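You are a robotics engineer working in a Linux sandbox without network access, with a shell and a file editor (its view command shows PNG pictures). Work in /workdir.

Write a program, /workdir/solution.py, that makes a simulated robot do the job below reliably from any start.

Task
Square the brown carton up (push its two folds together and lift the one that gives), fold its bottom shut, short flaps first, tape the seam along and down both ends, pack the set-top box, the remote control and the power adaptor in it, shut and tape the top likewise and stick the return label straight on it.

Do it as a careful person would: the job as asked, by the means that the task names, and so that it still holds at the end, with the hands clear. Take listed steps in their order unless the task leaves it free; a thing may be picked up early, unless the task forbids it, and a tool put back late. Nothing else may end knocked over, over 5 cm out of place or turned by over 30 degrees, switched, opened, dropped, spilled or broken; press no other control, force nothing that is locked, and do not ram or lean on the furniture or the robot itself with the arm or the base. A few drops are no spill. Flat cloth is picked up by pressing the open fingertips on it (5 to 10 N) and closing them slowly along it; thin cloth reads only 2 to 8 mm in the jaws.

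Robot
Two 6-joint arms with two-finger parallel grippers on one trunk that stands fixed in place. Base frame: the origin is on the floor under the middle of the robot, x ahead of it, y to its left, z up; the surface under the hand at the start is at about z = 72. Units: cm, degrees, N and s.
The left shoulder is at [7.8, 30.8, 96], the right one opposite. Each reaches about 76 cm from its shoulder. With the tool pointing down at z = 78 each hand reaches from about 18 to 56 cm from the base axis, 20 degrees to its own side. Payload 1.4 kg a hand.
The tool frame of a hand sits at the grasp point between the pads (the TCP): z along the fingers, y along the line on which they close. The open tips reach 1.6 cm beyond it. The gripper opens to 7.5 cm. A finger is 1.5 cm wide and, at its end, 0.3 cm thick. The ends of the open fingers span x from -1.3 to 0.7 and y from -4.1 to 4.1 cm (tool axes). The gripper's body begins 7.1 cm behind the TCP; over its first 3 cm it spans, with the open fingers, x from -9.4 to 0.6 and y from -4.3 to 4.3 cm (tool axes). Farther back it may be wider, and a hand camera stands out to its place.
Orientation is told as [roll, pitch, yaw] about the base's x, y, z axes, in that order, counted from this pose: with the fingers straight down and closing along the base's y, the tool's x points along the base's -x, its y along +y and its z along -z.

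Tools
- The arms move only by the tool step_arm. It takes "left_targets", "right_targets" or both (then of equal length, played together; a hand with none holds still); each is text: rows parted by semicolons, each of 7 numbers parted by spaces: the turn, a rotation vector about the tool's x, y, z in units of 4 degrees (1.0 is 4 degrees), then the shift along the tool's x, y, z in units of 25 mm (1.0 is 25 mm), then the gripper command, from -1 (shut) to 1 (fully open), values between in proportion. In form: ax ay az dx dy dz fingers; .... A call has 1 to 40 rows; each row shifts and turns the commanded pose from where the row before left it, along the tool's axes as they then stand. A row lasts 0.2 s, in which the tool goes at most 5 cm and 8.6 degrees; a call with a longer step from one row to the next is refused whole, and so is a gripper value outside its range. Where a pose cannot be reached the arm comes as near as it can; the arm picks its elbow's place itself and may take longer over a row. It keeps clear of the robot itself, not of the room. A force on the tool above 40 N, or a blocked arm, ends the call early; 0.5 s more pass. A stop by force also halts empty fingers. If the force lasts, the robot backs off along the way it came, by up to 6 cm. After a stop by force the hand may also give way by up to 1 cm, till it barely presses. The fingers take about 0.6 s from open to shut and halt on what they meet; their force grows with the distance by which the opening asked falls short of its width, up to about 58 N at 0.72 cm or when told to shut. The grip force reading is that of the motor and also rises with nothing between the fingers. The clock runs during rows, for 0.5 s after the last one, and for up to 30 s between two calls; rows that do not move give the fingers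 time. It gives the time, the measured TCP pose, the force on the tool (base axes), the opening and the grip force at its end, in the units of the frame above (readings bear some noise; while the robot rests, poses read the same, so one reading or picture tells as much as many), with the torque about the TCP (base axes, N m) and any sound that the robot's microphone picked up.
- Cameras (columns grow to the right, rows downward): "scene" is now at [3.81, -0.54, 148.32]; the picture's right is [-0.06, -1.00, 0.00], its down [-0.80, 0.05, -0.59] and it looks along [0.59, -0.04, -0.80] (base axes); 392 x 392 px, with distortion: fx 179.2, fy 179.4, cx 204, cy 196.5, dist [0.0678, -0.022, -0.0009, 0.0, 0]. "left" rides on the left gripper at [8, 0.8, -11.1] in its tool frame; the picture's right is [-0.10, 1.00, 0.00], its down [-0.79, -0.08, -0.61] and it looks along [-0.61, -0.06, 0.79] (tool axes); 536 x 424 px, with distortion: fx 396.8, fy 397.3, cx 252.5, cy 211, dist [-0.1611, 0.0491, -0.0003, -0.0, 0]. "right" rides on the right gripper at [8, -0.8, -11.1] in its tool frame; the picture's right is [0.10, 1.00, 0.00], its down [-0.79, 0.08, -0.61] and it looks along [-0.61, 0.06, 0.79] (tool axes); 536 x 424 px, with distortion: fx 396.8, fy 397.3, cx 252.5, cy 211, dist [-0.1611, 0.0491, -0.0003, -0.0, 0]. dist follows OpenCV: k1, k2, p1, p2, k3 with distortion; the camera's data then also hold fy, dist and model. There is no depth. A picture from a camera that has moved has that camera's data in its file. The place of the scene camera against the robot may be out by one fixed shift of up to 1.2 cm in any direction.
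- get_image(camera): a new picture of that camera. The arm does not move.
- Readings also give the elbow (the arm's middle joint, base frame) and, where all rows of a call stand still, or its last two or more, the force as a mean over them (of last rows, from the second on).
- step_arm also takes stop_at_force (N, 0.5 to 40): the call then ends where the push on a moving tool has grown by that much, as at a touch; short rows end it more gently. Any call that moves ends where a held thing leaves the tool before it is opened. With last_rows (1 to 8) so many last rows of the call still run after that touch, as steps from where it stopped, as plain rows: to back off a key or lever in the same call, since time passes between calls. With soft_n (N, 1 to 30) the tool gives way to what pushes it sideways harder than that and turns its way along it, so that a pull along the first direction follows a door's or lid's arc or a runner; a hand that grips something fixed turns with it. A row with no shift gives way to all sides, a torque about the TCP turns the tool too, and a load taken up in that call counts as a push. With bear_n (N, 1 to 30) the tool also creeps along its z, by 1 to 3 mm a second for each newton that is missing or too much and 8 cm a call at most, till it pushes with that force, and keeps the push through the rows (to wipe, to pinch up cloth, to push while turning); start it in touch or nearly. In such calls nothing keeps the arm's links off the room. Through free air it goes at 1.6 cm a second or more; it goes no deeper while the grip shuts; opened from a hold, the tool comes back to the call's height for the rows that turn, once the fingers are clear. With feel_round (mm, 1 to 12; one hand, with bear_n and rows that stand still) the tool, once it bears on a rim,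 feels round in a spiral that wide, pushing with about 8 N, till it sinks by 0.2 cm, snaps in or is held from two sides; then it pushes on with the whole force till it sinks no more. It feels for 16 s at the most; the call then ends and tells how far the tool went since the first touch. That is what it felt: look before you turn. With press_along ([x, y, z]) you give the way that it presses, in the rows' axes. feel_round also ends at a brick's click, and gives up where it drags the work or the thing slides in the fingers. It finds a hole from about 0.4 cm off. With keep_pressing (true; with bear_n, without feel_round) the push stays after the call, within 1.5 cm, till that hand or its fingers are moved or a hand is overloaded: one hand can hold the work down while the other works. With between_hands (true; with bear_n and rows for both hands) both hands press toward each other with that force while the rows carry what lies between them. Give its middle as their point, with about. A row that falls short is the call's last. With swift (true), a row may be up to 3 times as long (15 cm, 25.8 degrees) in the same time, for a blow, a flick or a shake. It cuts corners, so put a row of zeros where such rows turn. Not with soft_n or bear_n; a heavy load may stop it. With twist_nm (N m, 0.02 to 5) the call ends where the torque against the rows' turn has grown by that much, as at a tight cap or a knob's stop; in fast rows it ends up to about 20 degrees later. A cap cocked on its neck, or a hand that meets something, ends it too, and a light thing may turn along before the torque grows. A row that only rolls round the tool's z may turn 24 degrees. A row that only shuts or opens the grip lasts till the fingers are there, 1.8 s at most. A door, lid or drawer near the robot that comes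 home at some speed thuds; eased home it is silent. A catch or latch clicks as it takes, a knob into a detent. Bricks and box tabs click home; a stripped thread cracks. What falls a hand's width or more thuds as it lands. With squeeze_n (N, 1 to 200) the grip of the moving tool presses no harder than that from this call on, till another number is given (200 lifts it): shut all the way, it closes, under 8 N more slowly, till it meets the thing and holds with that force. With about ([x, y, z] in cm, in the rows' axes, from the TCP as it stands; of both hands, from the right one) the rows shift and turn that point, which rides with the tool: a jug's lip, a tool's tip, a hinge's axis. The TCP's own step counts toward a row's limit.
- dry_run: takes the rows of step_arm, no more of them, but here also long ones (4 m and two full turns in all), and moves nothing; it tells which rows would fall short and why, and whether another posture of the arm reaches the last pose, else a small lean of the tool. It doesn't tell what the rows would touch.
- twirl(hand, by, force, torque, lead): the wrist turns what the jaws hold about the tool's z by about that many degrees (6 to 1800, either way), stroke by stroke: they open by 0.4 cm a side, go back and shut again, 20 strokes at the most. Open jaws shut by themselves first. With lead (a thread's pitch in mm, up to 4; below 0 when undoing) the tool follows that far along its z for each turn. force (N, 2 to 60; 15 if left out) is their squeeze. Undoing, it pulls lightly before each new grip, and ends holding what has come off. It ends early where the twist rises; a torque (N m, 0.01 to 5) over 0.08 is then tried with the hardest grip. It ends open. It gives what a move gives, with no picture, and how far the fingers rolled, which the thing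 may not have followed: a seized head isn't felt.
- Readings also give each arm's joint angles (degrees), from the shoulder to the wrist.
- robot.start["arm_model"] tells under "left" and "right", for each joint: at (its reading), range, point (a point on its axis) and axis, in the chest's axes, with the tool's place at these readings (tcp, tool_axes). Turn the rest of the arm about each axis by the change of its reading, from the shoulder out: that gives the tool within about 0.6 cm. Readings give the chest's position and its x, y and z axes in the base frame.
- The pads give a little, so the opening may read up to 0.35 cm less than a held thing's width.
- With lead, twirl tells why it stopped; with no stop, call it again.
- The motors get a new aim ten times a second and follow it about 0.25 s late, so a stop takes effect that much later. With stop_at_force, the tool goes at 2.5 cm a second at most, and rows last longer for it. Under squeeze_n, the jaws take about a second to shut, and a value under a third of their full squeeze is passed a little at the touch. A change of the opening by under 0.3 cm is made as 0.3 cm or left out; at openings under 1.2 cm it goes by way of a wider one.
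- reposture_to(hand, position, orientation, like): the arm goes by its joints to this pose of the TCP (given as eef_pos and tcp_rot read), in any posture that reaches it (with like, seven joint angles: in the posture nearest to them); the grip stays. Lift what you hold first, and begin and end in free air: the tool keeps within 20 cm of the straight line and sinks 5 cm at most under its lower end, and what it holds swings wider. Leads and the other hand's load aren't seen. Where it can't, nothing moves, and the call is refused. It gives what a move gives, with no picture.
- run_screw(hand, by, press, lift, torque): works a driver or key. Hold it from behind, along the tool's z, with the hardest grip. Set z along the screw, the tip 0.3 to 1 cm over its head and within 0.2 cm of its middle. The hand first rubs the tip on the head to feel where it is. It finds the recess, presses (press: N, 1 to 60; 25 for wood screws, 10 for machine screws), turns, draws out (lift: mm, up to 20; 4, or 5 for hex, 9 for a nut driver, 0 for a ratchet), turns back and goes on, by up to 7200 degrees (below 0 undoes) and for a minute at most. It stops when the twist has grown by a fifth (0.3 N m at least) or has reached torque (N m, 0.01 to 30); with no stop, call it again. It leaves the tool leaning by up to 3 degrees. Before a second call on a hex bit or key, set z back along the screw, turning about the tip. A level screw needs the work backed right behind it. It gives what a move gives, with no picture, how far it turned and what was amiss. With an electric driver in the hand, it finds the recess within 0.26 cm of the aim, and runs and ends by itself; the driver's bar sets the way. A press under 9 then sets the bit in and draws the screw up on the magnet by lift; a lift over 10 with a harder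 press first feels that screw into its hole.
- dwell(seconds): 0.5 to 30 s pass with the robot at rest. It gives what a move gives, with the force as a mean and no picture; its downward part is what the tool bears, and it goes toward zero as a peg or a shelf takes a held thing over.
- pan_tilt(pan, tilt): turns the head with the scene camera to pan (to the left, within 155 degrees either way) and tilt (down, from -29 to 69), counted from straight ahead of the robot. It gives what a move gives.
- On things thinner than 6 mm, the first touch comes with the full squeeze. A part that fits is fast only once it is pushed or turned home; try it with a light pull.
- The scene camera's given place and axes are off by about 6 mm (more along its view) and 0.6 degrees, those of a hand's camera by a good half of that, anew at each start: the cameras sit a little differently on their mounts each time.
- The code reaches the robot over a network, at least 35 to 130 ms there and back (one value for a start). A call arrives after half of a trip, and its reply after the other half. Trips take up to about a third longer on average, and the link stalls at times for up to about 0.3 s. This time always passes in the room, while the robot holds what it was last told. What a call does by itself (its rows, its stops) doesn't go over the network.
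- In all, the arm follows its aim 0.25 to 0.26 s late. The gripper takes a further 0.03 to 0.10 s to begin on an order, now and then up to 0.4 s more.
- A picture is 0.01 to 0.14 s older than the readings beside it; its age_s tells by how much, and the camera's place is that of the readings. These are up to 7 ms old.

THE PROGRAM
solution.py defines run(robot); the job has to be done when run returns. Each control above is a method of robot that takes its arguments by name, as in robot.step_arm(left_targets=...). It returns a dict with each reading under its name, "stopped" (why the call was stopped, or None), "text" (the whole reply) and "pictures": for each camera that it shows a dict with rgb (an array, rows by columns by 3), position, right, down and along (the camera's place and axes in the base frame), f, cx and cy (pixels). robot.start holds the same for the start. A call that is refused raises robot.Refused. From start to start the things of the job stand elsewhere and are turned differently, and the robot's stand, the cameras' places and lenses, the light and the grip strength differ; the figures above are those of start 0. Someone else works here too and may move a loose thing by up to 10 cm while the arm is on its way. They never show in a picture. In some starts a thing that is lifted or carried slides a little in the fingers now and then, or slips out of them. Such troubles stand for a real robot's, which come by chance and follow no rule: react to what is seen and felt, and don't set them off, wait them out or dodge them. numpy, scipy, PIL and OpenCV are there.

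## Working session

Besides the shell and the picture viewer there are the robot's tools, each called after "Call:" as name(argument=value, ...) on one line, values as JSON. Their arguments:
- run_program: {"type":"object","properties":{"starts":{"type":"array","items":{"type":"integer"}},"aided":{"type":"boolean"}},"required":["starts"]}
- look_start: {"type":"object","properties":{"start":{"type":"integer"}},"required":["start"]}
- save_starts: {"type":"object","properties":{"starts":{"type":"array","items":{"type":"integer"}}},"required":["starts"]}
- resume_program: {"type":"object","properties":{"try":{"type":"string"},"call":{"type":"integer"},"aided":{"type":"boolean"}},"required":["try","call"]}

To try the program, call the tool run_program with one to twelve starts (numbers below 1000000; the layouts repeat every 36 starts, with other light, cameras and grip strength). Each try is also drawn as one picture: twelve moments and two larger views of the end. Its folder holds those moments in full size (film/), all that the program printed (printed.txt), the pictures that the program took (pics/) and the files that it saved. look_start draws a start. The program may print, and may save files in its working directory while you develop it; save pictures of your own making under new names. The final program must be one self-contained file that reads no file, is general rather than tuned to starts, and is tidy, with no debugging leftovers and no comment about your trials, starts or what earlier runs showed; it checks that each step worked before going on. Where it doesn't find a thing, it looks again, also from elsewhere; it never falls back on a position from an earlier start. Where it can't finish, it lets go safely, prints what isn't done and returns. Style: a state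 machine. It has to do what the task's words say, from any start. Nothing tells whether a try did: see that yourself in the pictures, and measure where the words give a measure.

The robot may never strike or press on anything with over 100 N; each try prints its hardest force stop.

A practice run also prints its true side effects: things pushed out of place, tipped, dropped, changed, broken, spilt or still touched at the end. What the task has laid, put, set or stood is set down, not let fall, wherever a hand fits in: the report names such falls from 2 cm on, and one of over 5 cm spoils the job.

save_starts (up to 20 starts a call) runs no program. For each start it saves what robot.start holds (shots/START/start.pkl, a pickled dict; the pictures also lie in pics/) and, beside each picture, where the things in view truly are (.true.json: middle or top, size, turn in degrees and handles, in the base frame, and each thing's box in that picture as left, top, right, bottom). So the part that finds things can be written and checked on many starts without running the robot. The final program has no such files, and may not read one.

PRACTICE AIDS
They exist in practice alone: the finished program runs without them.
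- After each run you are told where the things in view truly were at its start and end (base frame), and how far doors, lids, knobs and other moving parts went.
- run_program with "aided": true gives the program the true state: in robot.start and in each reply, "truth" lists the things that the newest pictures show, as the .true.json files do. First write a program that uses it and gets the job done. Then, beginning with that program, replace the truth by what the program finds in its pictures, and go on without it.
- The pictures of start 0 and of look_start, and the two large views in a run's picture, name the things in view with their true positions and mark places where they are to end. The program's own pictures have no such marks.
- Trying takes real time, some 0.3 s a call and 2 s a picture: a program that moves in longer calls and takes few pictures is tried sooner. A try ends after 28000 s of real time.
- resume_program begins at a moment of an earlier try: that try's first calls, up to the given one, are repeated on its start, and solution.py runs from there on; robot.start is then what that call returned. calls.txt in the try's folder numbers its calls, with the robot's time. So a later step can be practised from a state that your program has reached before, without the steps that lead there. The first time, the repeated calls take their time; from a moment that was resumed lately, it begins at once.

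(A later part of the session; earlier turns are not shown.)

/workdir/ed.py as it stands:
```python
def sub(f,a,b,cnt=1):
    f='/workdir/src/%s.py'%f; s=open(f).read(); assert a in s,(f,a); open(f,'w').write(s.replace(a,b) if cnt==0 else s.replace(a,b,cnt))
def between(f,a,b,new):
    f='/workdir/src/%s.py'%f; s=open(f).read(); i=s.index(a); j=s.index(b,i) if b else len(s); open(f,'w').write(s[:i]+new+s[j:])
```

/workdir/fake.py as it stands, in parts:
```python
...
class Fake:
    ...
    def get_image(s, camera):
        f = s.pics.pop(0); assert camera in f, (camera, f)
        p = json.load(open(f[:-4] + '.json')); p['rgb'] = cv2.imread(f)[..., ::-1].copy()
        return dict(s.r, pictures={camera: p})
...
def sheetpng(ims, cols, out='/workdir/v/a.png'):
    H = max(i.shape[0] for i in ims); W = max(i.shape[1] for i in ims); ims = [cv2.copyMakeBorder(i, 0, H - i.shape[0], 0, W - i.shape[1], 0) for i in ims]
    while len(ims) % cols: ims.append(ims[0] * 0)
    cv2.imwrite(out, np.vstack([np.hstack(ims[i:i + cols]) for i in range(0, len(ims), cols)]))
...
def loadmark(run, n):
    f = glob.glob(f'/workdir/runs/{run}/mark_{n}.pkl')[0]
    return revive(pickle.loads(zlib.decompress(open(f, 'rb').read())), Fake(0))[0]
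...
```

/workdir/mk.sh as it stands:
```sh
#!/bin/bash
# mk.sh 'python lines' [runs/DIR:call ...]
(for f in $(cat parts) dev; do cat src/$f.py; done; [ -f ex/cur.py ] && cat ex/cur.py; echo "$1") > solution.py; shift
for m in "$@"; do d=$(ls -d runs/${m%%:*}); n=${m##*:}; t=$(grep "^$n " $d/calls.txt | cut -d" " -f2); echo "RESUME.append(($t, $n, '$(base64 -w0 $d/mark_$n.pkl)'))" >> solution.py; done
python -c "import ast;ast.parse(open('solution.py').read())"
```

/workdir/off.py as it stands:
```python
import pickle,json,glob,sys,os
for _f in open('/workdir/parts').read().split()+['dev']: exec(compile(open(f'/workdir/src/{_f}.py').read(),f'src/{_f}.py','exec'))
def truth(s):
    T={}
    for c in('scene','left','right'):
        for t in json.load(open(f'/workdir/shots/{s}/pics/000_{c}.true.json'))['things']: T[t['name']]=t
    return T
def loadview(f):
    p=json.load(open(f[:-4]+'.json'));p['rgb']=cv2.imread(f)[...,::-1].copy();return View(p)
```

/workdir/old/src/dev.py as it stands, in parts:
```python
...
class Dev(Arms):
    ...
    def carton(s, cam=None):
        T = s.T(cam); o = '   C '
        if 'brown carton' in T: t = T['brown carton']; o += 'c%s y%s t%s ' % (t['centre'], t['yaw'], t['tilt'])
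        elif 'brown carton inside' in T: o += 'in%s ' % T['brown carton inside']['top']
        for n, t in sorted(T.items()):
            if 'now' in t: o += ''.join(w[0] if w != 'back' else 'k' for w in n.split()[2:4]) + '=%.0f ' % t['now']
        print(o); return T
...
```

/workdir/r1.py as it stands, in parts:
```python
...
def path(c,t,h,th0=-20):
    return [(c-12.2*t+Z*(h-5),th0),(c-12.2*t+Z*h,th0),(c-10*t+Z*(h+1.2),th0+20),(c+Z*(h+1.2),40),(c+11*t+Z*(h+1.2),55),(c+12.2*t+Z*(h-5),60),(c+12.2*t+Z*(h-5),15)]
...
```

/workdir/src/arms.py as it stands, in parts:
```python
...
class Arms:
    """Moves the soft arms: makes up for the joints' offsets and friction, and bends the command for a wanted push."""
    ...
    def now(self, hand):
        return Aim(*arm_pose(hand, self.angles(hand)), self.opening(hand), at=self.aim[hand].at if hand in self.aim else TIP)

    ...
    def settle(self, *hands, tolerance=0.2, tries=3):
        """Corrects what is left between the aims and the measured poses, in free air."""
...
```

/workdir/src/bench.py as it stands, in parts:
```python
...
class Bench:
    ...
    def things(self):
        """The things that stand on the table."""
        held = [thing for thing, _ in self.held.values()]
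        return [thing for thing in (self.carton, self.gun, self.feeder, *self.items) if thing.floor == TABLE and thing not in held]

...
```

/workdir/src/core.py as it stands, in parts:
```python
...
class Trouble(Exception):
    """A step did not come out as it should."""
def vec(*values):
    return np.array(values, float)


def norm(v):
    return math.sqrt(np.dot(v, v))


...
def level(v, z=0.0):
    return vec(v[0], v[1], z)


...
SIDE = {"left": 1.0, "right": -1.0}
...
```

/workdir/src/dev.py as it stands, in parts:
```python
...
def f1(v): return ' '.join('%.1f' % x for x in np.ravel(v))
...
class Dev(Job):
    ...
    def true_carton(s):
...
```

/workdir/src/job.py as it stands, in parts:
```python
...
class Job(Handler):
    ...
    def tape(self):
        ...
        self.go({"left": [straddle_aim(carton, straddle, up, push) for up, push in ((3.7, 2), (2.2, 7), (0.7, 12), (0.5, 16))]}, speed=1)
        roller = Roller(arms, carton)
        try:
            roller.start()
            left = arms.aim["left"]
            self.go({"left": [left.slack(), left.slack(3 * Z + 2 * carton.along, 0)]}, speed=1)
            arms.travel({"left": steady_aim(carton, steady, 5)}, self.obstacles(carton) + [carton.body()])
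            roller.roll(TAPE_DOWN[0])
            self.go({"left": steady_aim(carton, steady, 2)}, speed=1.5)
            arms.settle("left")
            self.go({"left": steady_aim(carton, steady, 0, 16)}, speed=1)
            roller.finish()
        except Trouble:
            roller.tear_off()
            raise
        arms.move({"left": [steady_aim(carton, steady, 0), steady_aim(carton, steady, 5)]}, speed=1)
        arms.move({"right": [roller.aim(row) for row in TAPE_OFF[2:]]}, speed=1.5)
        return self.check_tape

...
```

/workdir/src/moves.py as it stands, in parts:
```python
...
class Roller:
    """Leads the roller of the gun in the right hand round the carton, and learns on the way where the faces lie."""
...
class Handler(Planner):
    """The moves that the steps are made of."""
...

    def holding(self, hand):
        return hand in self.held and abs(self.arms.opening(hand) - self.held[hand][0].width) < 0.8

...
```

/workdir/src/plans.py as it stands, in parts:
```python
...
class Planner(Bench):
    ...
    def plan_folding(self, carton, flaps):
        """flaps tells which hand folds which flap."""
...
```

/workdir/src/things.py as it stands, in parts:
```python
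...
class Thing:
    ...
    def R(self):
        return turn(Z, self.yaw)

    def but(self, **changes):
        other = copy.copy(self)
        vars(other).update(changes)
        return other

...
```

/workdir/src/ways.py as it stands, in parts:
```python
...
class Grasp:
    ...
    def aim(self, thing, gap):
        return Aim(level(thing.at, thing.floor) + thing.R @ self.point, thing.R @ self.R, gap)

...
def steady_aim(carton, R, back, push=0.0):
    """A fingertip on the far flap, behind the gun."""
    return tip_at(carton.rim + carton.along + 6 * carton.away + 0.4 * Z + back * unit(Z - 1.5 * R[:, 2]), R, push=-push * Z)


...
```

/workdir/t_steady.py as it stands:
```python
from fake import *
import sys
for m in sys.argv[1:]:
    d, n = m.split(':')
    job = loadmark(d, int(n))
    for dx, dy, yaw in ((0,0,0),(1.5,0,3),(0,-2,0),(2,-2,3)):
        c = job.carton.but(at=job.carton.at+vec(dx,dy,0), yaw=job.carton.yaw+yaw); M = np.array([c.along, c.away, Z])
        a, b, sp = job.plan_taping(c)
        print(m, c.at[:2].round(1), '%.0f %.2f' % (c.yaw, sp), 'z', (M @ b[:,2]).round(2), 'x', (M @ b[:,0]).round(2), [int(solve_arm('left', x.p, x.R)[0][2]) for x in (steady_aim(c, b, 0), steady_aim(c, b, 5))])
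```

```bash
cd /workdir && cat src/things.py
```

```text
# ---------------------------------------------------------------- the things of the job

def sheet(x0, x1, half_width, z0, z1):
    return [(x0, -half_width, z0), (x1, -half_width, z1), (x1, half_width, z1), (x0, half_width, z0)]


def neutral(view, brightness=1.0):
    """Grey, black and white, as against the green table and the brown card. Shadows are tinted, so allow for that."""
    shade = 1 - ramp(view.light / brightness, 0.15, 0.55)
    pinkness, warmth = view.pinkness + 0.06 * shade, view.warmth - 0.14 * shade
    return ramp(pinkness, 0.03, 0.075) * ramp(-warmth, -0.11, -0.06) * ramp(view.warmth, -0.22, -0.15)


def white_look(view, point):
    """Printed white near a point, lit or in shadow: neutral and about as bright as the brightest thing close by."""
    def square(size):
        return np.ones((2 * round(0.5 * size * view.focal[0] / norm(point - view.at)) + 1,) * 2)

    light = cv2.morphologyEx(view.light, cv2.MORPH_CLOSE, square(0.8))
    likeness = neutral(view, 1.7) * ramp(light / (cv2.dilate(light, square(2.5)) + 0.01), 0.6, 0.8) * ramp(light, 0.55, 0.8)
    return Look(view, likeness, np.log(light + 0.1) + 3 * view.pinkness)


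class Thing:
    """A thing on the table: where it stands, its outline and bulk in its own frame, and how it looks."""

    name, yaws, spread = "", range(0, 180, 6), (2.0, 2.0, 8.0)
    height, floor, footing, shows = TABLE, TABLE, 6.0, True

    def __init__(self, at=(50, -15, 0), yaw=0.0):
        self.at, self.yaw, self.known = level(at), yaw, False

    @property
    def R(self):
        return turn(Z, self.yaw)

    def but(self, **changes):
        other = copy.copy(self)
        vars(other).update(changes)
        return other

    def shifted(self, numbers):
        """A copy, changed by the numbers of a fit."""
        return self.but(at=self.at + level(numbers), yaw=self.yaw + numbers[2])

    def outline(self):
        return np.concatenate([block.faces() for block in self.bulk()])

    def faces(self):
        return self.at + self.outline() @ self.R.T

    def blocks(self):
        return [block.placed(self.at, self.R) for block in self.bulk()]

    def surroundings(self):
        return [Block(block.centre, block.size + 4, block.R) for block in self.blocks()]

    def balls(self, step=3.0):
        return np.concatenate([block.balls(step) for block in self.blocks()])

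    def towards(self, other, share):
        return self.but(at=self.at + share * (other.at - self.at), yaw=self.yaw + share * (other.yaw - self.yaw))

    def way_from(self, other):
        """How far its corners lie from those of another placing."""
        return float(np.linalg.norm(self.faces() - other.faces(), axis=-1).max())


class Card(Thing):
    name = "carton"

    def look(self, view):
        return Look(view, ramp(view.warmth, 0.12, 0.19) * ramp(view.redness, 0.075, 0.115), view.warm)


class FlatCarton(Card):
    """Its x runs from the fold that stays down to the fold that gives."""

    yaws, height, footing = range(-170, 10, 3), 73.3, 12.0

    def outline(self):
        return np.array([sheet(-18.5, -3.5, 11.9, 72.75, 73.27), sheet(-3.5, 18.5, 12.4, 73.3, 73.3),
                         sheet(-18.5, 3.5, 12.4, 72.35, 72.35), sheet(3.5, 18.5, 11.9, 72.35, 72.85)])

    def bulk(self):
        return [Block.between((-18.5, -12.4, TABLE), (18.5, 12.4, 73.3))]


class Carton(Card):
    """The squared carton. Its x runs along the seams; each tumble takes it a quarter turn away from the robot.

    The flaps of the end that is up, or comes up next, are told in the order -x, +x, near, far: 0 is open, 90 shut."""

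    LENGTH, WIDTH, DEPTH, SHORT_FLAP, LONG_FLAP = 22.6, 15.8, 9.6, 7.1, 7.6
    MIDDLES = (79.8, 84.45, 79.8, 77.15)
    OUTWARD = (-X, X, Y, -Y)

    def __init__(self, at, yaw):
        super().__init__(at, yaw)
        self.tumbles, self.skew, self.flaps, self.spread = 0, 0.0, np.zeros(4), (2.0, 2.0, 6.0, 12.0)

    yaws = property(lambda self: self.yaw + np.arange(-40, 41, 5.0))
    height = property(lambda self: self.MIDDLES[self.tumbles])
    footing = property(lambda self: (7.0, 10.0, 14.0, 9.5)[self.tumbles])
    centre = property(lambda self: level(self.at, self.height))
    rim = property(lambda self: self.centre + self.DEPTH / 2 * Z)
    taped = property(lambda self: self.tumbles > 1 or self.flaps.min() == 90)
    along = property(lambda self: heading(self.yaw))
    away = property(lambda self: heading(self.yaw - 90))

    def shifted(self, numbers):
        other = super().shifted(numbers)
        if len(numbers) > 3 and self.tumbles < 2 and not self.flaps.any():
            other.skew = self.skew + numbers[3]
        return other

    def tumbled(self):
        return self.but(tumbles=self.tumbles + 1, skew=0.0 if self.taped else self.skew, flaps=np.zeros(4))

    def outline(self):
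        half, faces = vec(self.LENGTH, self.WIDTH, self.DEPTH) / 2, []
        for k, out in enumerate(self.OUTWARD):
            edge, side = half * out, half * np.cross(Z, out)
            faces.append([edge - side - half * Z, edge + side - half * Z, edge + side + half * Z, edge - side + half * Z])
            for up, angle in ((Z, self.flaps[k]), (-Z, 0 if self.tumbles < 2 else 90)):
                cos, sin, _ = heading(angle)
                hinge, flap = edge + half * up + 0.2 * sin * up, (self.SHORT_FLAP if k < 2 else self.LONG_FLAP) * (cos * up - sin * out)
                faces.append([hinge - side, hinge + side, hinge + side + flap, hinge - side + flap])
        (cos, sin, _), lying = heading(self.skew), 1 - self.tumbles % 2
        faces = np.array(faces) @ np.array([X, (-sin, cos, 0), Z]) @ turn(X, -90 * lying).T
        return faces + (self.height - lying * half[1] * (1 - cos)) * Z

    def bulk(self):
        corners = self.outline().reshape(-1, 3)
        return [Block.between(corners.min(0), corners.max(0))]

    def top_pixels(self, view):
        """Rows of pixels along the carton's top: three in its middle and two to each side."""
        block = self.blocks()[0]
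        return view.project(block.centre + np.array([[(x, y, block.size[2] / 2) for x in range(-8, 9, 2)]
                                                     for y in (-1, 0, 1, -5, -4, 4, 5)]) @ block.R.T)

    def taped_share(self, view):
        warmth = sample(view.warmth, self.top_pixels(view))
        return np.mean(np.median(warmth[:3], 0) - np.median(warmth[3:]) > 0.17)

    def top_in(self, view):
        """What a view shows on top of the carton: an "open" mouth, a "taped" seam or "plain" card."""
        if np.percentile(sample(view.light, self.top_pixels(view)), 20) < 0.3:
            return "open"
        return "taped" if self.taped_share(view) > 0.5 else "plain"

    def roofed_in(self, view):
        """Whether both long flaps lean in over the gap between the short ones."""
        spots = [[self.rim + along * self.along + side * 3.6 * self.away + 3.1 * Z for along in (1, 2, 3)] for side in (-1, 1)]
        pixels = view.project(np.array(spots))
        return np.median(sample(self.look(view).likeness * (view.light > 0.3), pixels), 1).min() > 0.5

    def covers(self, point):
        return (np.abs(self.R.T @ (point - self.at))[:2] < (self.LENGTH / 2, self.WIDTH / 2)).all()

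    def body(self):
        """The upright carton without its flaps."""
        return Block(self.centre, (self.LENGTH, self.WIDTH, self.DEPTH), self.R)

    def hinge(self, k):
        """The middle of a flap's hinge, the way out over its wall, and the flap's length."""
        out = self.R @ self.OUTWARD[k]
        return self.rim + out * ((self.LENGTH if k < 2 else self.WIDTH) / 2 - 0.2), out, self.SHORT_FLAP if k < 2 else self.LONG_FLAP


class Item(Thing):
    """One of the things to pack: a box, known by its top face.

    Its berth in the carton is told by how far along it may lie, how far across and up, by its turn, and by the lean of
    the hand that puts it there. The short flaps are bent far down, so only a low thing may lie off the middle."""

    size, jut, weight, middle, footing = vec(0, 0, 0), 0.0, 1.0, Z, 4.0

    @property
    def height(self):
        return self.floor + self.size[2]

    def outline(self):
        length, width = self.size[:2] / 2
        return np.array([sheet(-length, length, width, self.height, self.height)])

    def bulk(self):
        return [Block((self.floor + self.size[2] / 2) * Z, self.size + 2 * self.jut * X)]

    def look(self, view):
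        return Look(view, neutral(view), view.pinkness)

    @property
    def width(self):
        return self.size[1]

    def holds(self, most_lean=55):
        """The TCP's places and the tool's frames, in the thing's own frame, at which it can be pinched."""
        for side, lean, flip in itertools.product((0, 8, -8), (0, 12, -12, 25, -25, 40, -40, 55, -55), (1, -1)):
            R = axes(leaning(X, lean, Y, side), flip * X)
            depth = min(2.0, self.size[2] - 0.45 - abs(R[2, 0]) - 3 * abs(R[2, 1]))
            if depth > 0.8 and abs(lean) <= most_lean:
                yield (self.size[2] - depth) * Z + (0.8 * R[0, 2]) * X - R @ TIP, R


class SetTopBox(Item):
    name, size, weight, berth = "set-top box", vec(11, 5.6, 2.8), 1.5, ((0,), -2.6, 0, 0, 0)

    def look(self, view):
        return Look(view, neutral(view) * ramp(-view.light, -1.05, -0.8), view.pinkness - 0.2 * view.light)


class Remote(Item):
    name, size, weight, berth = "remote control", vec(13.5, 3.8, 2), 0.8, ((0, 1, -1, 1.8, -1.8), 3.9, 0, 0, 9)


class Adaptor(Item):
    """Its prongs jut out of one end. It goes crosswise on top of the set-top box."""

    name, size, jut, weight, berth = "power adaptor", vec(6.2, 4.2, 3), 1.7, 0.8, ((0, 0.6, -0.6), -2.3, 2.8, 90, 0)

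    def look(self, view):
        return Look(view, neutral(view, 1.7) * ramp(view.light, 0.3, 0.4), np.log(view.light + 0.1) + 6 * view.pinkness)


class Gun(Thing):
    """The tape gun on its side; its x runs from the handle to the roller."""

    name, yaws, height, spread = "tape gun", range(-90, 90, 4), 75.5, (2.0, 2.0, 5.0)
    BALLS = np.array([*[(a, -1.7, 0, 1.8) for a in range(-14, -1, 2)], (9, -2.5, 0, 3.2), (13.5, -4.5, 0, 2.7),
                      *[(*(vec(4.1, 1.1, z) + 4.2 * heading(a)), 1.1) for a in range(0, 360, 30) for z in (-1.8, 1.8)],
                      *[(x, y, -2.3, 0.6) for x in range(0, 15, 2) for y in (-1.8 - 0.3 * x, 0.5 - 0.3 * x, 2.5 - 0.3 * x)]])
    MIDDLE, ROLLER, HANDLE = 74.9, vec(14.15, -5.1, 0), vec(-5, -1.7, -0.3)
    TAPING = axes(leaning(-X, 15), X)
    width, weight, middle = 2.2, 5.0, vec(1.5, 0.1, 2.9)

    def holds(self):
        """The hold for taping, then those for carrying."""
        for R in (self.TAPING, *(axes(leaning(-X, lean), -X) for lean in (20, 30, 38))):
            yield self.HANDLE + (self.MIDDLE - TABLE) * Z, R

    def balls(self, step=None):
        return placed(self.BALLS, level(self.at, self.MIDDLE), self.R)

    def outline(self):
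        hub = [np.array(sheet(-3.4, 3.4, 1.4, 77.4, 77.4)) @ turn(Z, a).T + (4.1, 1.1, 0) for a in range(0, 180, 45)]
        return np.r_[Block((-7.8, -1.85, self.MIDDLE), (12.8, 2.1, 2.6)).faces(), hub]

    def bulk(self):
        return [Block((-8.3, -1.7, self.MIDDLE), (14, 2.6, 3)), Block((4.1, 1.1, self.MIDDLE), (10.4, 10.4, 5.8)),
                Block((11.5, -3.2, self.MIDDLE), (8, 6.5, 5.8))]

    def look(self, view):
        return Look(view, ramp(-view.warmth, 0.15, 0.3), -view.warm)


class Label(Thing):
    """Its x runs from the end that is pinched, and may be raised, to the other one."""

    name, spread, raised, pressed = "label", (2.0, 2.0, 8.0), 0.0, False
    yaws = property(lambda self: self.yaw + np.arange(-30, 31, 5.0))
    PINCH = -3.3 * X

    def outline(self):
        return np.array([sheet(-5 + 0.2 * self.raised, -1.7, 3, self.height + self.raised, self.height),
                         sheet(-1.7, 5, 3, self.height, self.height)])

    def point(self, spot):
        return level(self.at, self.height) + self.R @ spot

    def look(self, view):
        return white_look(view, level(self.at, self.height))


class Feeder(Label):
    """The feeder is known by the label that lies on it."""

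    name, yaws, height, spread = "label feeder", range(-90, 90, 4), 79.5, (2.0, 2.0, 5.0)

    def outline(self):
        return np.array([sheet(-5, 5, 3, self.height, self.height)])

    def bulk(self):
        return [Block.between((-2.9, -6, TABLE), (9.2, 6, self.height))]


class Table:
    """The edges of the table and the leaflet that leans at its back."""

    def __init__(self, view):
        spots = plan_spots(TABLE)
        green = view.open & (np.abs(view.pinkness) < 0.05) & (np.abs(view.warmth) < 0.05) & (view.light > 0.55)
        top = spots[patches(plan(view, green, TABLE), 100)]
        self.front, self.right = np.percentile(top[:, :2], 0.1, axis=0)
        self.back, self.left = np.percentile(top[:, :2], 99.9, axis=0)
        paper = plan(view, neutral(view) * (view.light > 0.6) * view.open, TABLE)
        paper = spots[patches(paper * (self.inside(spots) > 0.5) * (spots[..., 0] > self.front + 38), 150)]
        foot = paper[paper[:, 0] < paper[:, 0].min() + 8]
        board = Block.between((0, foot[:, 1].min() - 1, 0), (24, foot[:, 1].max() + 1, 32))
        self.leaflet = board.placed(vec(foot[:, 0].min() - 0.5, 0, TABLE), turn(Y, 28))

    def inside(self, points):
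        """How far points lie within the edges."""
        x, y = points[..., 0], points[..., 1]
        return np.min([x - self.front, self.back - x, self.left - y, y - self.right], 0)


def patches(image, area):
    """The patches of a plan that cover at least so many square centimetres."""
    mask = cv2.morphologyEx((image > 0.5).astype(np.uint8), cv2.MORPH_OPEN, np.ones((4, 4)))
    _, labels, stats, _ = cv2.connectedComponentsWithStats(mask)
    found = (labels > 0) & (stats[labels, cv2.CC_STAT_AREA] * PLAN_STEP ** 2 >= area)
    if not found.any():
        raise Trouble("the table is not in sight")
    return found


def fitted(thing, looks, reaches=(2.5, 1.5, 1.0, 0.7, 0.5)):
    """The thing, set onto its edges in the looks."""
    def model(numbers):
        faces = thing.shifted(numbers).faces()
        return [look.view.local(faces) for look in looks]

    return thing.shifted(fit_edges(looks, model, thing.spread, reaches, 0.15)[0])


def searched(thing, look, allowed):
    """The thing at the place on the table where it fits a look best."""
    for _ in range(2):
        turned = {yaw: (thing.at, thing.shifted((0, 0, yaw - thing.yaw)).faces()) for yaw in thing.yaws}
        at, yaw = search_plan(look, turned, thing.height, allowed)
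        thing = thing.shifted((*(at - thing.at)[:2], yaw - thing.yaw))
    return thing
```

```bash
cd /workdir && for s in 2 7 16 25; do echo "== $s"; grep -v "arm can" runs/144_start$s/printed.txt | cut -c1-260 | tail -22; done
```

```text
== 2
gauge -1.2 -0.9
40 stow_gun; 59 make_room: flat e[-1.0 -1.3 1.0] w2
71 make_room: flat e[0.1 0.1 -0.6] w2
73 square: T0 @39,-16,88 e[0.3 0.2 -0.1 -0.5] w93/93 f-,0,0,0
96 tumble: T0 @43,-17,85 e[0.7 0.1 -4.6 -2.7] w87/94 f-,0,0,0
109 tumble: T1 @43,-17,89 e[0.5 0.1 0.0 1.5] w87/86 f-,0,0,0
111 fetch_gun; lag-0.1>152 133 fold_short: T1 @43,-17,88 e[0.9 0.1 0.0 2.0] w89/90 f-,93,0,0
lag-0.3>90 a long flap does not go down
156 fold_long: ?
fold_short: the carton is out of reach
191 fold_short: ?
fold_short: the carton is out of reach
195 fold_short: ?
fold_short: the carton is out of reach
199 fold_short: ?
fold_short: the carton is out of reach
gave up
203 fold_short: ?
Not done: shut and tape its bottom
== 7
102 tumble: T0 @47,-9,95 e[0.8 -0.1 -4.6 -2.5] w88/96 f-,0,0,-
118 tumble: T1 @46,-9,99 e[0.1 0.4 0.0 1.3] w88/87 f-,0,0,-
120 fetch_gun; lag-0.0>152 148 fold_short: T1 @46,-9,98 e[0.4 0.5 0.0 2.5] w87/90 f-,98,0,-
lag-0.2>90 173 fold_long: T1 @46,-16,142 e[-0.5 0.1 0.0 3.2] w87/90 f96,92,53,-
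STOP 266 row 6 (left hand): the arm was blocked (hand on something outside)
#267 snap; tape: an arm was stopped
211 tape: T1 @47,-15,138 e[0.2 0.5 0.0 -0.4] w87/90 f96,92,90,-
#354 snap; 277 tape: T1 @47,-15,138 e[-0.3 1.3 0.0 -1.0] w87/90 f96,-,90,90
357 check_tape: T1 @47,-16,141 e[0.1 0.1 0.0 1.9] w87/90 f96,-,90,-
367 tumble: T1 @51,-11,95 e[0.3 -0.3 4.7 -0.8] w87/90 f-,-,-,-
396 tumble: T2 @47,-15,85 e[0.7 0.1 2.8 0.8] w87/90 f-,-0,-,1
411 tumble: T3 @46,-15,86 e[0.2 0.2 0.2 2.0] w87/90 f-,-0,-,1
413 pack: T3 @46,-15,87 e[1.5 0.1 0.2 2.5] w87/90 f-0,-0,-1,0 set[0.2 -3.4 2.1 0]
471 pack: T3 @45,-15,85 e[0.4 0.1 0.2 1.0] w87/90 f-0,-0,-1,0 set[0.5 -2.8 2.1 -1] rem[0.0 3.8 1.7 2]
pack: the power adaptor is not to be seen
526 pack: T3 @45,-15,86 e[0.3 0.2 0.2 2.1] w87/90 f-,-0,-,0 set[0.4 -2.7 2.1 -2] rem[-0.1 4.0 1.7 1]
pack: the power adaptor is not to be seen
545 pack: T3 @45,-15,86 e[0.4 0.2 0.2 2.1] w87/90 f-,-0,-,0 set[0.4 -2.7 2.1 -2] rem[-0.1 3.9 1.7 1]
pack: the power adaptor is not to be seen
gave up
567 pack: T3 @45,-15,86 e[0.3 0.1 0.2 2.0] w87/90 f-0,-,-1,0 set[0.4 -2.7 2.1 -2] rem[-0.1 4.0 1.7 1]
Not done: pack the power adaptor
== 16
gauge 1.0 -0.5
40 stow_gun; 67 make_room: flat e[0.0 -0.0 -0.8] w2
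92 make_room: flat e[-0.0 -0.0 -0.6] w2
#118 left  the arm would meet the other arm; short by; #128 right the arm would meet the other arm; short by; make_room: an arm was stopped
115 make_room: flat e[-0.1 -0.1 -0.5] w2
#134 left  the arm would meet the other arm; short by; make_room: an arm was stopped on its way
131 make_room: flat e[-0.0 0.0 -0.7] w2
#140 left  the arm would meet the other arm; short by; make_room: an arm was stopped on its way
137 make_room: flat e[0.0 -0.0 -0.6] w2
#148 left  the arm would meet the other arm; short by; make_room: an arm was stopped on its way
gave up
145 make_room: flat e[-0.0 -0.0 -0.7] w2
Not done: square the carton up
== 25
gauge 1.2 0.3
40 stow_gun; make_room: the power adaptor has been moved
67 make_room: ?
79 make_room: flat e[4.7 5.2 31.8] w2
make_room: the power adaptor has been moved
94 make_room: flat e[-0.0 -0.2 -0.1] w2
104 make_room: flat e[0.1 -1.8 8.0] w2
116 make_room: flat e[-0.0 -0.2 -0.6] w2
square: a finger has slipped off its fold
118 square: flat e[0.9 4.3 -7.7] w2
136 square: T0 @50,-18,89 e[0.2 -0.1 -0.1 0.3] w93/95 f-,0,0,0
161 tumble: T0 @47,-11,85 e[0.4 0.1 -4.6 -5.6] w82/95 f-,0,0,-
176 tumble: T1 @47,-11,91 e[0.0 0.0 0.0 0.2] w82/81 f-,0,0,-
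178 fetch_gun; lag0.0>152 204 fold_short: T1 @47,-11,91 e[0.4 0.1 0.0 1.8] w87/90 f-,102,-0,-
lag-0.4>90 231 fold_long: T1 @47,-15,141 e[-0.4 -0.0 0.0 2.9] w87/90 f94,94,53,-
#311 snap; tape: the gun has met something
gave up
268 tape: T1 @47,-15,137 e[0.0 0.6 0.0 -0.6] w87/90 f94,94,90,90
Not done: shut and tape its bottom
```

```bash
cd /workdir && cat > /tmp/e.py <<'EOF'
from ed import *
sub('ways','carton.rim + carton.along + 6 * carton.away','carton.rim + carton.along + 5.3 * carton.away')
sub('job','''            self.go({"left": steady_aim(carton, steady, 2)}, speed=1.5)
            arms.settle("left")
            self.go({"left": steady_aim(carton, steady, 0, 16)}, speed=1)
''','''            self.go({"left": steady_aim(carton, steady, 2)}, speed=1.5)
            arms.settle("left")
            self.bear_down("left", steady_aim(carton, steady, 0, 16))
''')
sub('moves','''    def holding(self, hand):''','''    def bear_down(self, hand, aim):
        """Builds a fingertip's push up by steps, and steers against what would make it slide off."""
        shift = np.zeros(3)
        for share in (0.2, 0.45, 0.7, 1, 1):
            self.go({hand: aim.but(shift, push=share * aim.push)}, speed=1)
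            error = self.arms.now(hand).tip - aim.tip
            if error[2] < -2.5:
                raise Trouble("a finger has slid off the carton")
            shift = shift - 1.2 * level(error)

    def holding(self, hand):''')
EOF
python - < /tmp/e.py
cat > ex/cur.py <<'EOF'
_bd = Handler.bear_down
def bd(s, hand, aim):
    go = s.go; c = s.carton; M = np.array([c.along, c.away, Z])
    def g(w, **o):
        try: go(w, **o)
        finally: print('[%s] F[%s]' % (f1(M @ (s.arms.now(hand).tip - c.rim)), f1(M @ vec(*s.arms.reply['left_force']))), end=' ')
    print('\nL0 [%s]' % f1(M @ (s.arms.now(hand).tip - c.rim)), 'z', f1(M @ aim.R[:, 2]), end=' ')
    s.go = g
    try: _bd(s, hand, aim)
    finally: del s.go
    s.arms.robot.get_image(camera='scene')
Handler.bear_down = bd
_fin = Roller.finish
def fin(r):
    _fin(r); c = r.carton; M = np.array([c.along, c.away, Z]); print('END [%s]' % f1(M @ (r.arms.now('left').tip - c.rim)))
Roller.finish = fin
EOF
./mk.sh "MOST_TROUBLES=0; STOP_AT=['tumble','peel']" 144_start10:605 144_start7:211 144_start25:268; python t_steady.py 144_start10:605 144_start7:211 144_start25:268; ls runs/144_start2/pics | tail -32 | tr '\n' ' '; sed -n '156,192p' runs/144_start2/calls.txt | cut -c1-60 | tr '\n' ';'
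```

```text
144_start10:605 [ 45.  -18.8] 136 0.78 z [-0.53 -0.76 -0.37] x [ 0.85 -0.49 -0.19] [47, 50]
144_start10:605 [ 46.5 -18.8] 139 1.07 z [-0.5  -0.78 -0.37] x [ 0.45  0.13 -0.88] [58, 60]
144_start10:605 [ 45.  -20.8] 136 0.95 z [-0.51 -0.77 -0.37] x [ 0.45  0.13 -0.88] [54, 57]
144_start10:605 [ 47.  -20.8] 139 1.14 z [-0.6  -0.62 -0.5 ] x [ 0.7  -0.12 -0.7 ] [55, 62]
144_start7:211 [ 46.2 -15.5] 142 1.12 z [-0.59 -0.63 -0.5 ] x [ 0.71 -0.11 -0.7 ] [72, 73]
144_start7:211 [ 47.7 -15.5] 145 1.28 z [-0.52 -0.59 -0.62] x [ 0.77 -0.01 -0.64] [55, 55]
144_start7:211 [ 46.2 -17.5] 142 1.33 z [-0.58 -0.64 -0.5 ] x [ 0.71 -0.09 -0.7 ] [66, 67]
144_start7:211 [ 48.2 -17.5] 145 0.51 z [-0.56 -0.66 -0.5 ] x [ 0.71 -0.07 -0.7 ] [60, 62]
144_start25:268 [ 46.5 -15.3] 141 0.94 z [-0.51 -0.78 -0.37] x [ 0.76 -0.2  -0.62] [58, 56]
144_start25:268 [ 48.  -15.3] 144 1.15 z [-0.59 -0.63 -0.5 ] x [ 0.71 -0.11 -0.7 ] [67, 69]
144_start25:268 [ 46.5 -17.3] 141 1.07 z [-0.49 -0.79 -0.37] x [ 0.45  0.14 -0.88] [59, 58]
144_start25:268 [ 48.5 -17.3] 144 1.14 z [-0.58 -0.64 -0.5 ] x [ 0.71 -0.1  -0.7 ] [59, 61]
158_scene.json 158_scene.png 159_left.json 159_left.png 160_right.json 160_right.png 179_scene.json 179_scene.png 183_scene.json 183_scene.png 184_left.json 184_left.png 185_right.json 185_right.png 194_scene.json 194_scene.png 197_scene.json 197_scene.png 198_left.json 198_left.png 199_right.json 199_right.png 215_scene.json 215_scene.png 216_scene.json 216_scene.png 220_scene.json 220_scene.png 224_scene.json 224_scene.png 228_scene.json 228_scene.png 156 281.0 s step_arm;157 281.1 s get_image;158 289.0 s step_arm;159 289.8 s step_arm;160 290.7 s step_arm;161 290.8 s get_image;162 290.9 s get_image;163 291.0 s get_image;164 292.2 s step_arm;165 293.0 s step_arm;166 295.0 s step_arm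;167 297.4 s step_arm;168 300.2 s step_arm;169 302.1 s step_arm;170 307.0 s step_arm;171 307.1 s get_image;172 313.5 s step_arm;173 314.3 s step_arm;174 314.4 s get_image;175 314.5 s get_image;176 314.6 s get_image;177 316.2 s step_arm;178 317.0 s step_arm;179 318.0 s step_arm;180 319.0 s step_arm;181 320.0 s step_arm;182 321.0 s step_arm;183 322.1 s step_arm;184 323.2 s step_arm;185 324.2 s step_arm;186 325.2 s step_arm;187 326.1 s step_arm;188 346.7 s dwell;189 350.1 s step_arm;190 355.4 s step_arm;191 355.5 s get_image;192 355.8 s get_image;
```

Call:
resume_program(try="144_start10", call=605, aided=true)

```text
start 10: the program ran to its end; ended at 1195 s after 85 calls; force stops 0; side effects: none; picture: runs/148_start10/film.png
truly, at the start (base frame, cm): brown carton middle [48.2, -8.1, 72.2], turned -96.0 degrees; set-top box middle [36.4, 12.4, 73.4], turned -87.0 degrees; brown carton inside top [44.0, -7.7, 79.8], turned -96.0 degrees; remote control middle [48.0, 18.3, 73.0], turned -9.0 degrees; power adaptor middle [47.3, 10.8, 73.5], turned -167.0 degrees; return label middle [66.5, 14.2, 79.5], turned -108.0 degrees; brown carton back bottom flap middle [38.1, -22.1, 73.1], turned to 0.0 degrees (shut 90.0, open 0.0); brown carton back wall middle [46.7, -23.0, 73.1], turned to 178.0 degrees (shut 90.0, open 0.0); brown carton front bottom flap middle [39.6, -7.2, 72.2], turned to 0.0 degrees (shut 90.0, open 0.0); brown carton left bottom flap middle [40.4, -3.8, 72.8], turned to 0.0 degrees (shut 90.0, open 0.0); brown carton left wall middle [48.6, -4.6, 72.8], turned to 2.0 degrees (shut 90.0, open 0.0); brown carton back top flap middle [55.3, -23.9, 73.1], turned to 0.0 degrees (shut 90.0, open 0.0); brown carton front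 top flap middle [56.8, -9.0, 72.2], turned to 0.0 degrees (shut 90.0, open 0.0); brown carton left top flap middle [56.8, -5.4, 72.8], turned to 0.0 degrees (shut 90.0, open 0.0); blue tape gun middle [51.0, -45.2, 74.9], turned 25.0 degrees
truly, at the end (base frame, cm): remote control middle [49.2, -16.2, 73.7], turned 137.0 degrees; power adaptor middle [44.1, -20.8, 77.0], turned -135.0 degrees; blue tape gun middle [39.4, -54.2, 74.9], turned 10.0 degrees; brown carton back wall middle [41.0, -24.9, 77.0], turned to 92.5 degrees (shut 90.0, open 0.0); brown carton back top flap middle [43.7, -22.3, 81.8], turned to 90.1 degrees (shut 90.0, open 0.0); brown carton right top flap middle [51.3, -24.7, 81.3], turned to 91.0 degrees (shut 90.0, open 0.0); brown carton right wall middle [54.0, -27.4, 77.0], turned to 87.5 degrees (shut 90.0, open 0.0); brown carton left top flap middle [41.2, -13.9, 81.1], turned to 94.6 degrees (shut 90.0, open 0.0); brown carton right bottom flap middle [51.3, -24.7, 72.5], turned to 89.7 degrees (shut 90.0, open 0.0); brown carton front top flap middle [48.8, -16.4, 81.8], turned to 90.4 degrees (shut 90.0, open 0.0)
truly, parts that move: brown carton back bottom flap turns from 90 (shut) to 0 (open) degrees: 0 at the start, 0 to 0 on the way, 0 at the end; brown carton back wall turns from 90 (shut) to 0 (open) degrees: 178 at the start, 92.5 to 178 on the way, 92.5 at the end; brown carton front bottom flap turns from 90 (shut) to 0 (open) degrees: 0 at the start, 0 to 0 on the way, 0 at the end; brown carton left bottom flap turns from 90 (shut) to 0 (open) degrees: 0 at the start, 0 to 0 on the way, 0 at the end; brown carton left wall turns from 90 (shut) to 0 (open) degrees: 2 at the start, 2 to 87.5 on the way, 87.5 at the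 end; brown carton back top flap turns from 90 (shut) to 0 (open) degrees: 0 at the start, 0 to 90.4 on the way, 90.1 at the end; brown carton front top flap turns from 90 (shut) to 0 (open) degrees: 0 at the start, 0 to 90.4 on the way, 90.4 at the end; brown carton left top flap turns from 90 (shut) to 0 (open) degrees: 0 at the start, 0 to 94.7 on the way, 94.6 at the end
#635 snap, rip; 
L0 [1.8 6.3 2.0] z -0.5 -0.7 -0.4 [1.1 5.8 0.2] F[10.9 -1.9 5.0] [1.0 5.5 -0.1] F[-7.9 7.0 6.6] [1.0 5.5 -0.2] F[-6.4 6.3 10.3] [1.1 5.4 -0.4] F[-3.8 6.2 15.0] [1.1 5.4 -0.5] F[8.7 3.0 15.0] #678 snap; END [1.1 5.4 -0.5]
605 tape: T3 @46,-19,134 e[0.3 0.4 0.2 0.2] w88/90 f95,91,90,90
681 check_tape: T3 @46,-19,136 e[0.2 -0.1 0.2 1.7] w88/90 f95,91,90,90
Not done: stick the label on
```

```bash
cd /workdir && python - <<'EOF'
import cv2, numpy as np
from fake import sheetpng
d='runs/144_start2/pics/'
ims=[]
for f in ('179_scene','194_scene','197_scene','215_scene'):
    im=cv2.imread(d+f+'.png')[110:270,110:290]; ims.append(cv2.resize(im,None,fx=2.2,fy=2.2,interpolation=cv2.INTER_CUBIC))
for f in ('198_left','199_right'):
    im=cv2.imread(d+f+'.png')[::-1,::-1]; ims.append(cv2.resize(im,None,fx=.74,fy=.74,interpolation=cv2.INTER_AREA))
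sheetpng(ims,3)
EOF
ls runs/144_start2 runs/144_start2/film | tr '\n' ' '; grep -n "arm can" runs/144_start2/printed.txt | head -3; python - <<'EOF'
import sys; sys.path.insert(0,'/workdir')
from fake import *
for n in (156,191,195):
    j=loadmark('144_start2',n); c=j.carton; print(n,c.at,c.yaw,c.flaps, j.table.front, j.table.left,[(t.name,t.at[:2].round(0),round(t.yaw)) for t in j.things()[1:]])
EOF
```

```text
runs/144_start2: calls.txt film film.png mark_0.pkl mark_109.pkl mark_111.pkl mark_133.pkl mark_156.pkl mark_191.pkl mark_195.pkl mark_199.pkl mark_203.pkl mark_204.pkl mark_40.pkl mark_59.pkl mark_71.pkl mark_73.pkl mark_96.pkl pics printed.txt solution.py spots.pkl  runs/144_start2/film: 00_0s.png 01_33s.png 02_62s.png 03_88s.png 04_114s.png 05_170s.png 06_205s.png 07_231s.png 08_307s.png 09_347s.png 10_372s.png 11_405s.png 156 [ 42.89 -16.95   0.  ] 88.00066431717137 [88. 88.  0.  0.] 18.799999999999997 19.799999999999997 [('tape gun', array([ 41., -60.]), 15), ('label feeder', array([57.,  8.]), -12), ('set-top box', array([26., 11.]), 79), ('remote control', array([44., 13.]), -1), ('power adaptor', array([37.,  5.]), 166)]
191 [ 48.69 -12.08   0.  ] 152.2711249585776 [88. 88.  0.  0.] 18.799999999999997 19.799999999999997 [('tape gun', array([ 41., -60.]), 15), ('label feeder', array([57.,  8.]), -12), ('set-top box', array([26., 11.]), 79), ('remote control', array([44., 13.]), -1), ('power adaptor', array([37.,  5.]), 166)]
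195 [ 49.27 -12.14   0.  ] 151.91145465777154 [88. 88.  0.  0.] 18.799999999999997 19.799999999999997 [('tape gun', array([ 41., -60.]), 15), ('label feeder', array([57.,  8.]), -12), ('set-top box', array([26., 11.]), 79), ('remote control', array([44., 13.]), -1), ('power adaptor', array([37.,  5.]), 166)]
```

View /workdir/v/a.png

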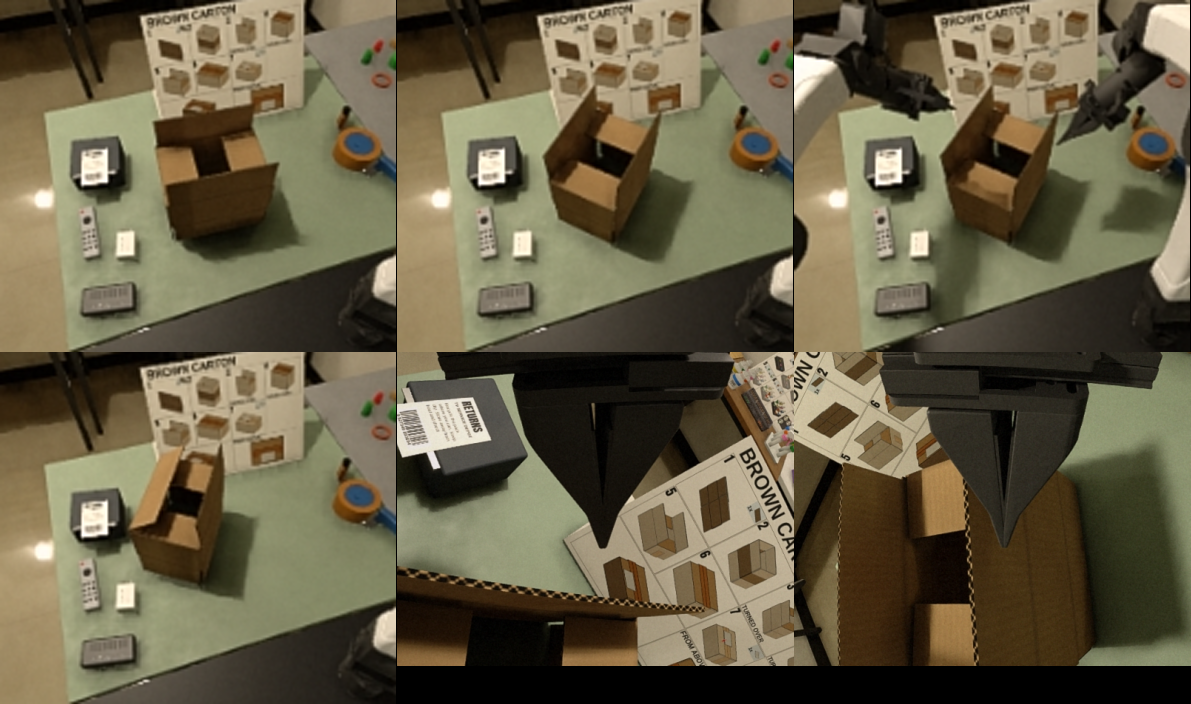

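```bash
cd /workdir && cat > ex/cur.py <<'EOF'
_mv = Arms.move
JOB = []
_fold = Handler.fold
def fold(s, flaps, way):
    def mv(a, w, **o):
        r = _mv(a, w, **o)
        if norm(a.aim['left'].push) > 1:
            a.robot.get_image(camera='scene'); c = s.carton; M = np.array([c.along, c.away, Z])
            print(' '.join('%s[%s] F[%s]' % (h[0], f1(M @ (a.now(h).tip - c.rim)), ' '.join('%.0f' % x for x in M @ vec(*a.reply[h + '_force']))) for h in SIDE), s.true_carton().split(' e')[1])
        return r
    Arms.move = mv
    try: return _fold(s, flaps, way)
    finally: Arms.move = _mv; c = s.carton; M = np.array([c.along, c.away, Z]); fr = s.plan_folding(c, flaps); print([(h, f1(M @ R[:, 2]), f1(M @ R[:, 0])) for h, R in fr[0].items()], fr[1])
Handler.fold = fold
EOF
./mk.sh "MOST_TROUBLES=0; STOP_AT=['fold_short','tape']" 144_start2:156
```

```text
(no output)
```

Call:
resume_program(try="144_start2", call=156, aided=true)

```text
start 2: the program ran to its end; ended at 360 s after 46 calls; force stops 0; side effects: none; picture: runs/149_start2/film.png
truly, at the start (base frame, cm): set-top box middle [27.1, 12.0, 73.4], turned 79.0 degrees; brown carton inside top [35.9, -13.5, 79.8], turned -89.0 degrees; remote control middle [44.3, 14.0, 73.0], turned -1.0 degrees; power adaptor middle [38.8, 6.1, 73.5], turned -13.0 degrees; return label middle [58.0, 9.2, 79.5], turned -99.0 degrees; brown carton front bottom flap middle [31.4, -13.6, 72.2], turned to 0.0 degrees (shut 90.0, open 0.0); brown carton left bottom flap middle [31.8, -10.1, 72.8], turned to 0.0 degrees (shut 90.0, open 0.0); brown carton back bottom flap middle [31.7, -28.6, 73.1], turned to 0.0 degrees (shut 90.0, open 0.0); brown carton left wall middle [40.0, -9.9, 72.8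], turned to 2.0 degrees (shut 90.0, open 0.0); brown carton back wall middle [40.3, -28.4, 73.1], turned to 178.0 degrees (shut 90.0, open 0.0); brown carton left top flap middle [48.3, -9.8, 72.8], turned to 0.0 degrees (shut 90.0, open 0.0); brown carton front top flap middle [48.7, -13.3, 72.2], turned to 0.0 degrees (shut 90.0, open 0.0); brown carton back top flap middle [48.9, -28.3, 73.1], turned to 0.0 degrees (shut 90.0, open 0.0); blue tape gun middle [44.7, -49.7, 74.9], turned 7.0 degrees
truly, at the end (base frame, cm): brown carton inside top [50.3, -9.9, 88.6], turned -47.0 degrees; return label middle [58.0, 9.2, 79.5], turned -99.0 degrees; blue tape gun middle [42.9, -58.9, 74.9], turned 16.0 degrees
truly, parts that move: brown carton front bottom flap turns from 90 (shut) to 0 (open) degrees: 0 at the start, -1.2 to 17.9 on the way, 2.9 at the end; brown carton left bottom flap turns from 90 (shut) to 0 (open) degrees: 0 at the start, 0 to 157.6 on the way, 95.9 at the end; brown carton back bottom flap turns from 90 (shut) to 0 (open) degrees: 0 at the start, 0 to 90.7 on the way, 53.4 at the end; brown carton left wall turns from 90 (shut) to 0 (open) degrees: 2 at the start, 2 to 135 on the way, 87.4 at the end; brown carton back wall turns from 90 (shut) to 0 (open) degrees: 178 at the start, 45 to 178 on the way, 92.6 at the end; brown carton left top flap turns from 90 (shut) to 0 (open) degrees: 0 at the start, 0 to 0 on the way, -0 at the end; brown carton front top flap turns from 90 (shut) to 0 (open) degrees: 0 at the start, -1.6 to 2 on the way, -0.8 at the end; brown carton back top flap turns from 90 (shut) to 0 (open) degrees: 0 at the start, 0 to 5.1 on the way, 5.1 at the end
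l[0.1 7.6 6.0] F[-2 5 2] r[-0.3 -7.3 6.0] F[4 -6 -1] [0.4 0.1 0.0 -0.9] w87/90 f96,93,6,7
l[0.2 6.5 6.2] F[-2 5 2] r[-0.3 -6.5 5.9] F[4 -9 -1] [0.4 0.2 0.0 -1.7] w87/90 f96,93,14,15
l[0.6 3.7 6.1] F[3 3 -1] r[-0.5 -5.1 5.8] F[4 -9 0] [-0.8 -1.2 -0.0 -3.8] w87/90 f96,93,10,20
l[1.6 0.4 5.6] F[-7 1 6] r[-0.8 -3.0 5.1] F[4 -4 -0] [-2.5 -3.3 0.0 -5.4] w87/90 f96,93,5,18
l[1.4 -0.1 5.0] F[-6 -0 9] r[-0.9 -2.6 3.4] F[2 -4 0] [-2.8 -3.6 0.0 -5.4] w87/90 f96,93,7,26
l[1.2 -0.4 3.8] F[-0 -0 10] r[-0.8 -2.2 1.4] F[-1 -0 2] [-3.2 -4.1 0.0 -5.4] w87/90 f96,93,6,39
l[0.8 0.4 2.3] F[1 -2 12] r[-0.6 -2.6 -0.8] F[-1 -1 0] [-3.9 -5.2 0.2 -5.4] w87/90 f96,93,-1,51
l[1.9 1.5 -3.0] F[-4 -1 8] r[-0.4 -3.3 -2.5] F[-1 0 2] [-4.1 -6.5 0.0 5.2] w91/90 f98,95,3,91
[('left', '-0.6 -0.3 -0.8', '0.1 -1.0 0.3'), ('right', '0.3 0.6 -0.8', '0.9 -0.0 0.3')] 0.9133872046076443
lag0.5>90 a long flap does not go down
156 fold_long: ?
Not done: shut and tape its bottom
```

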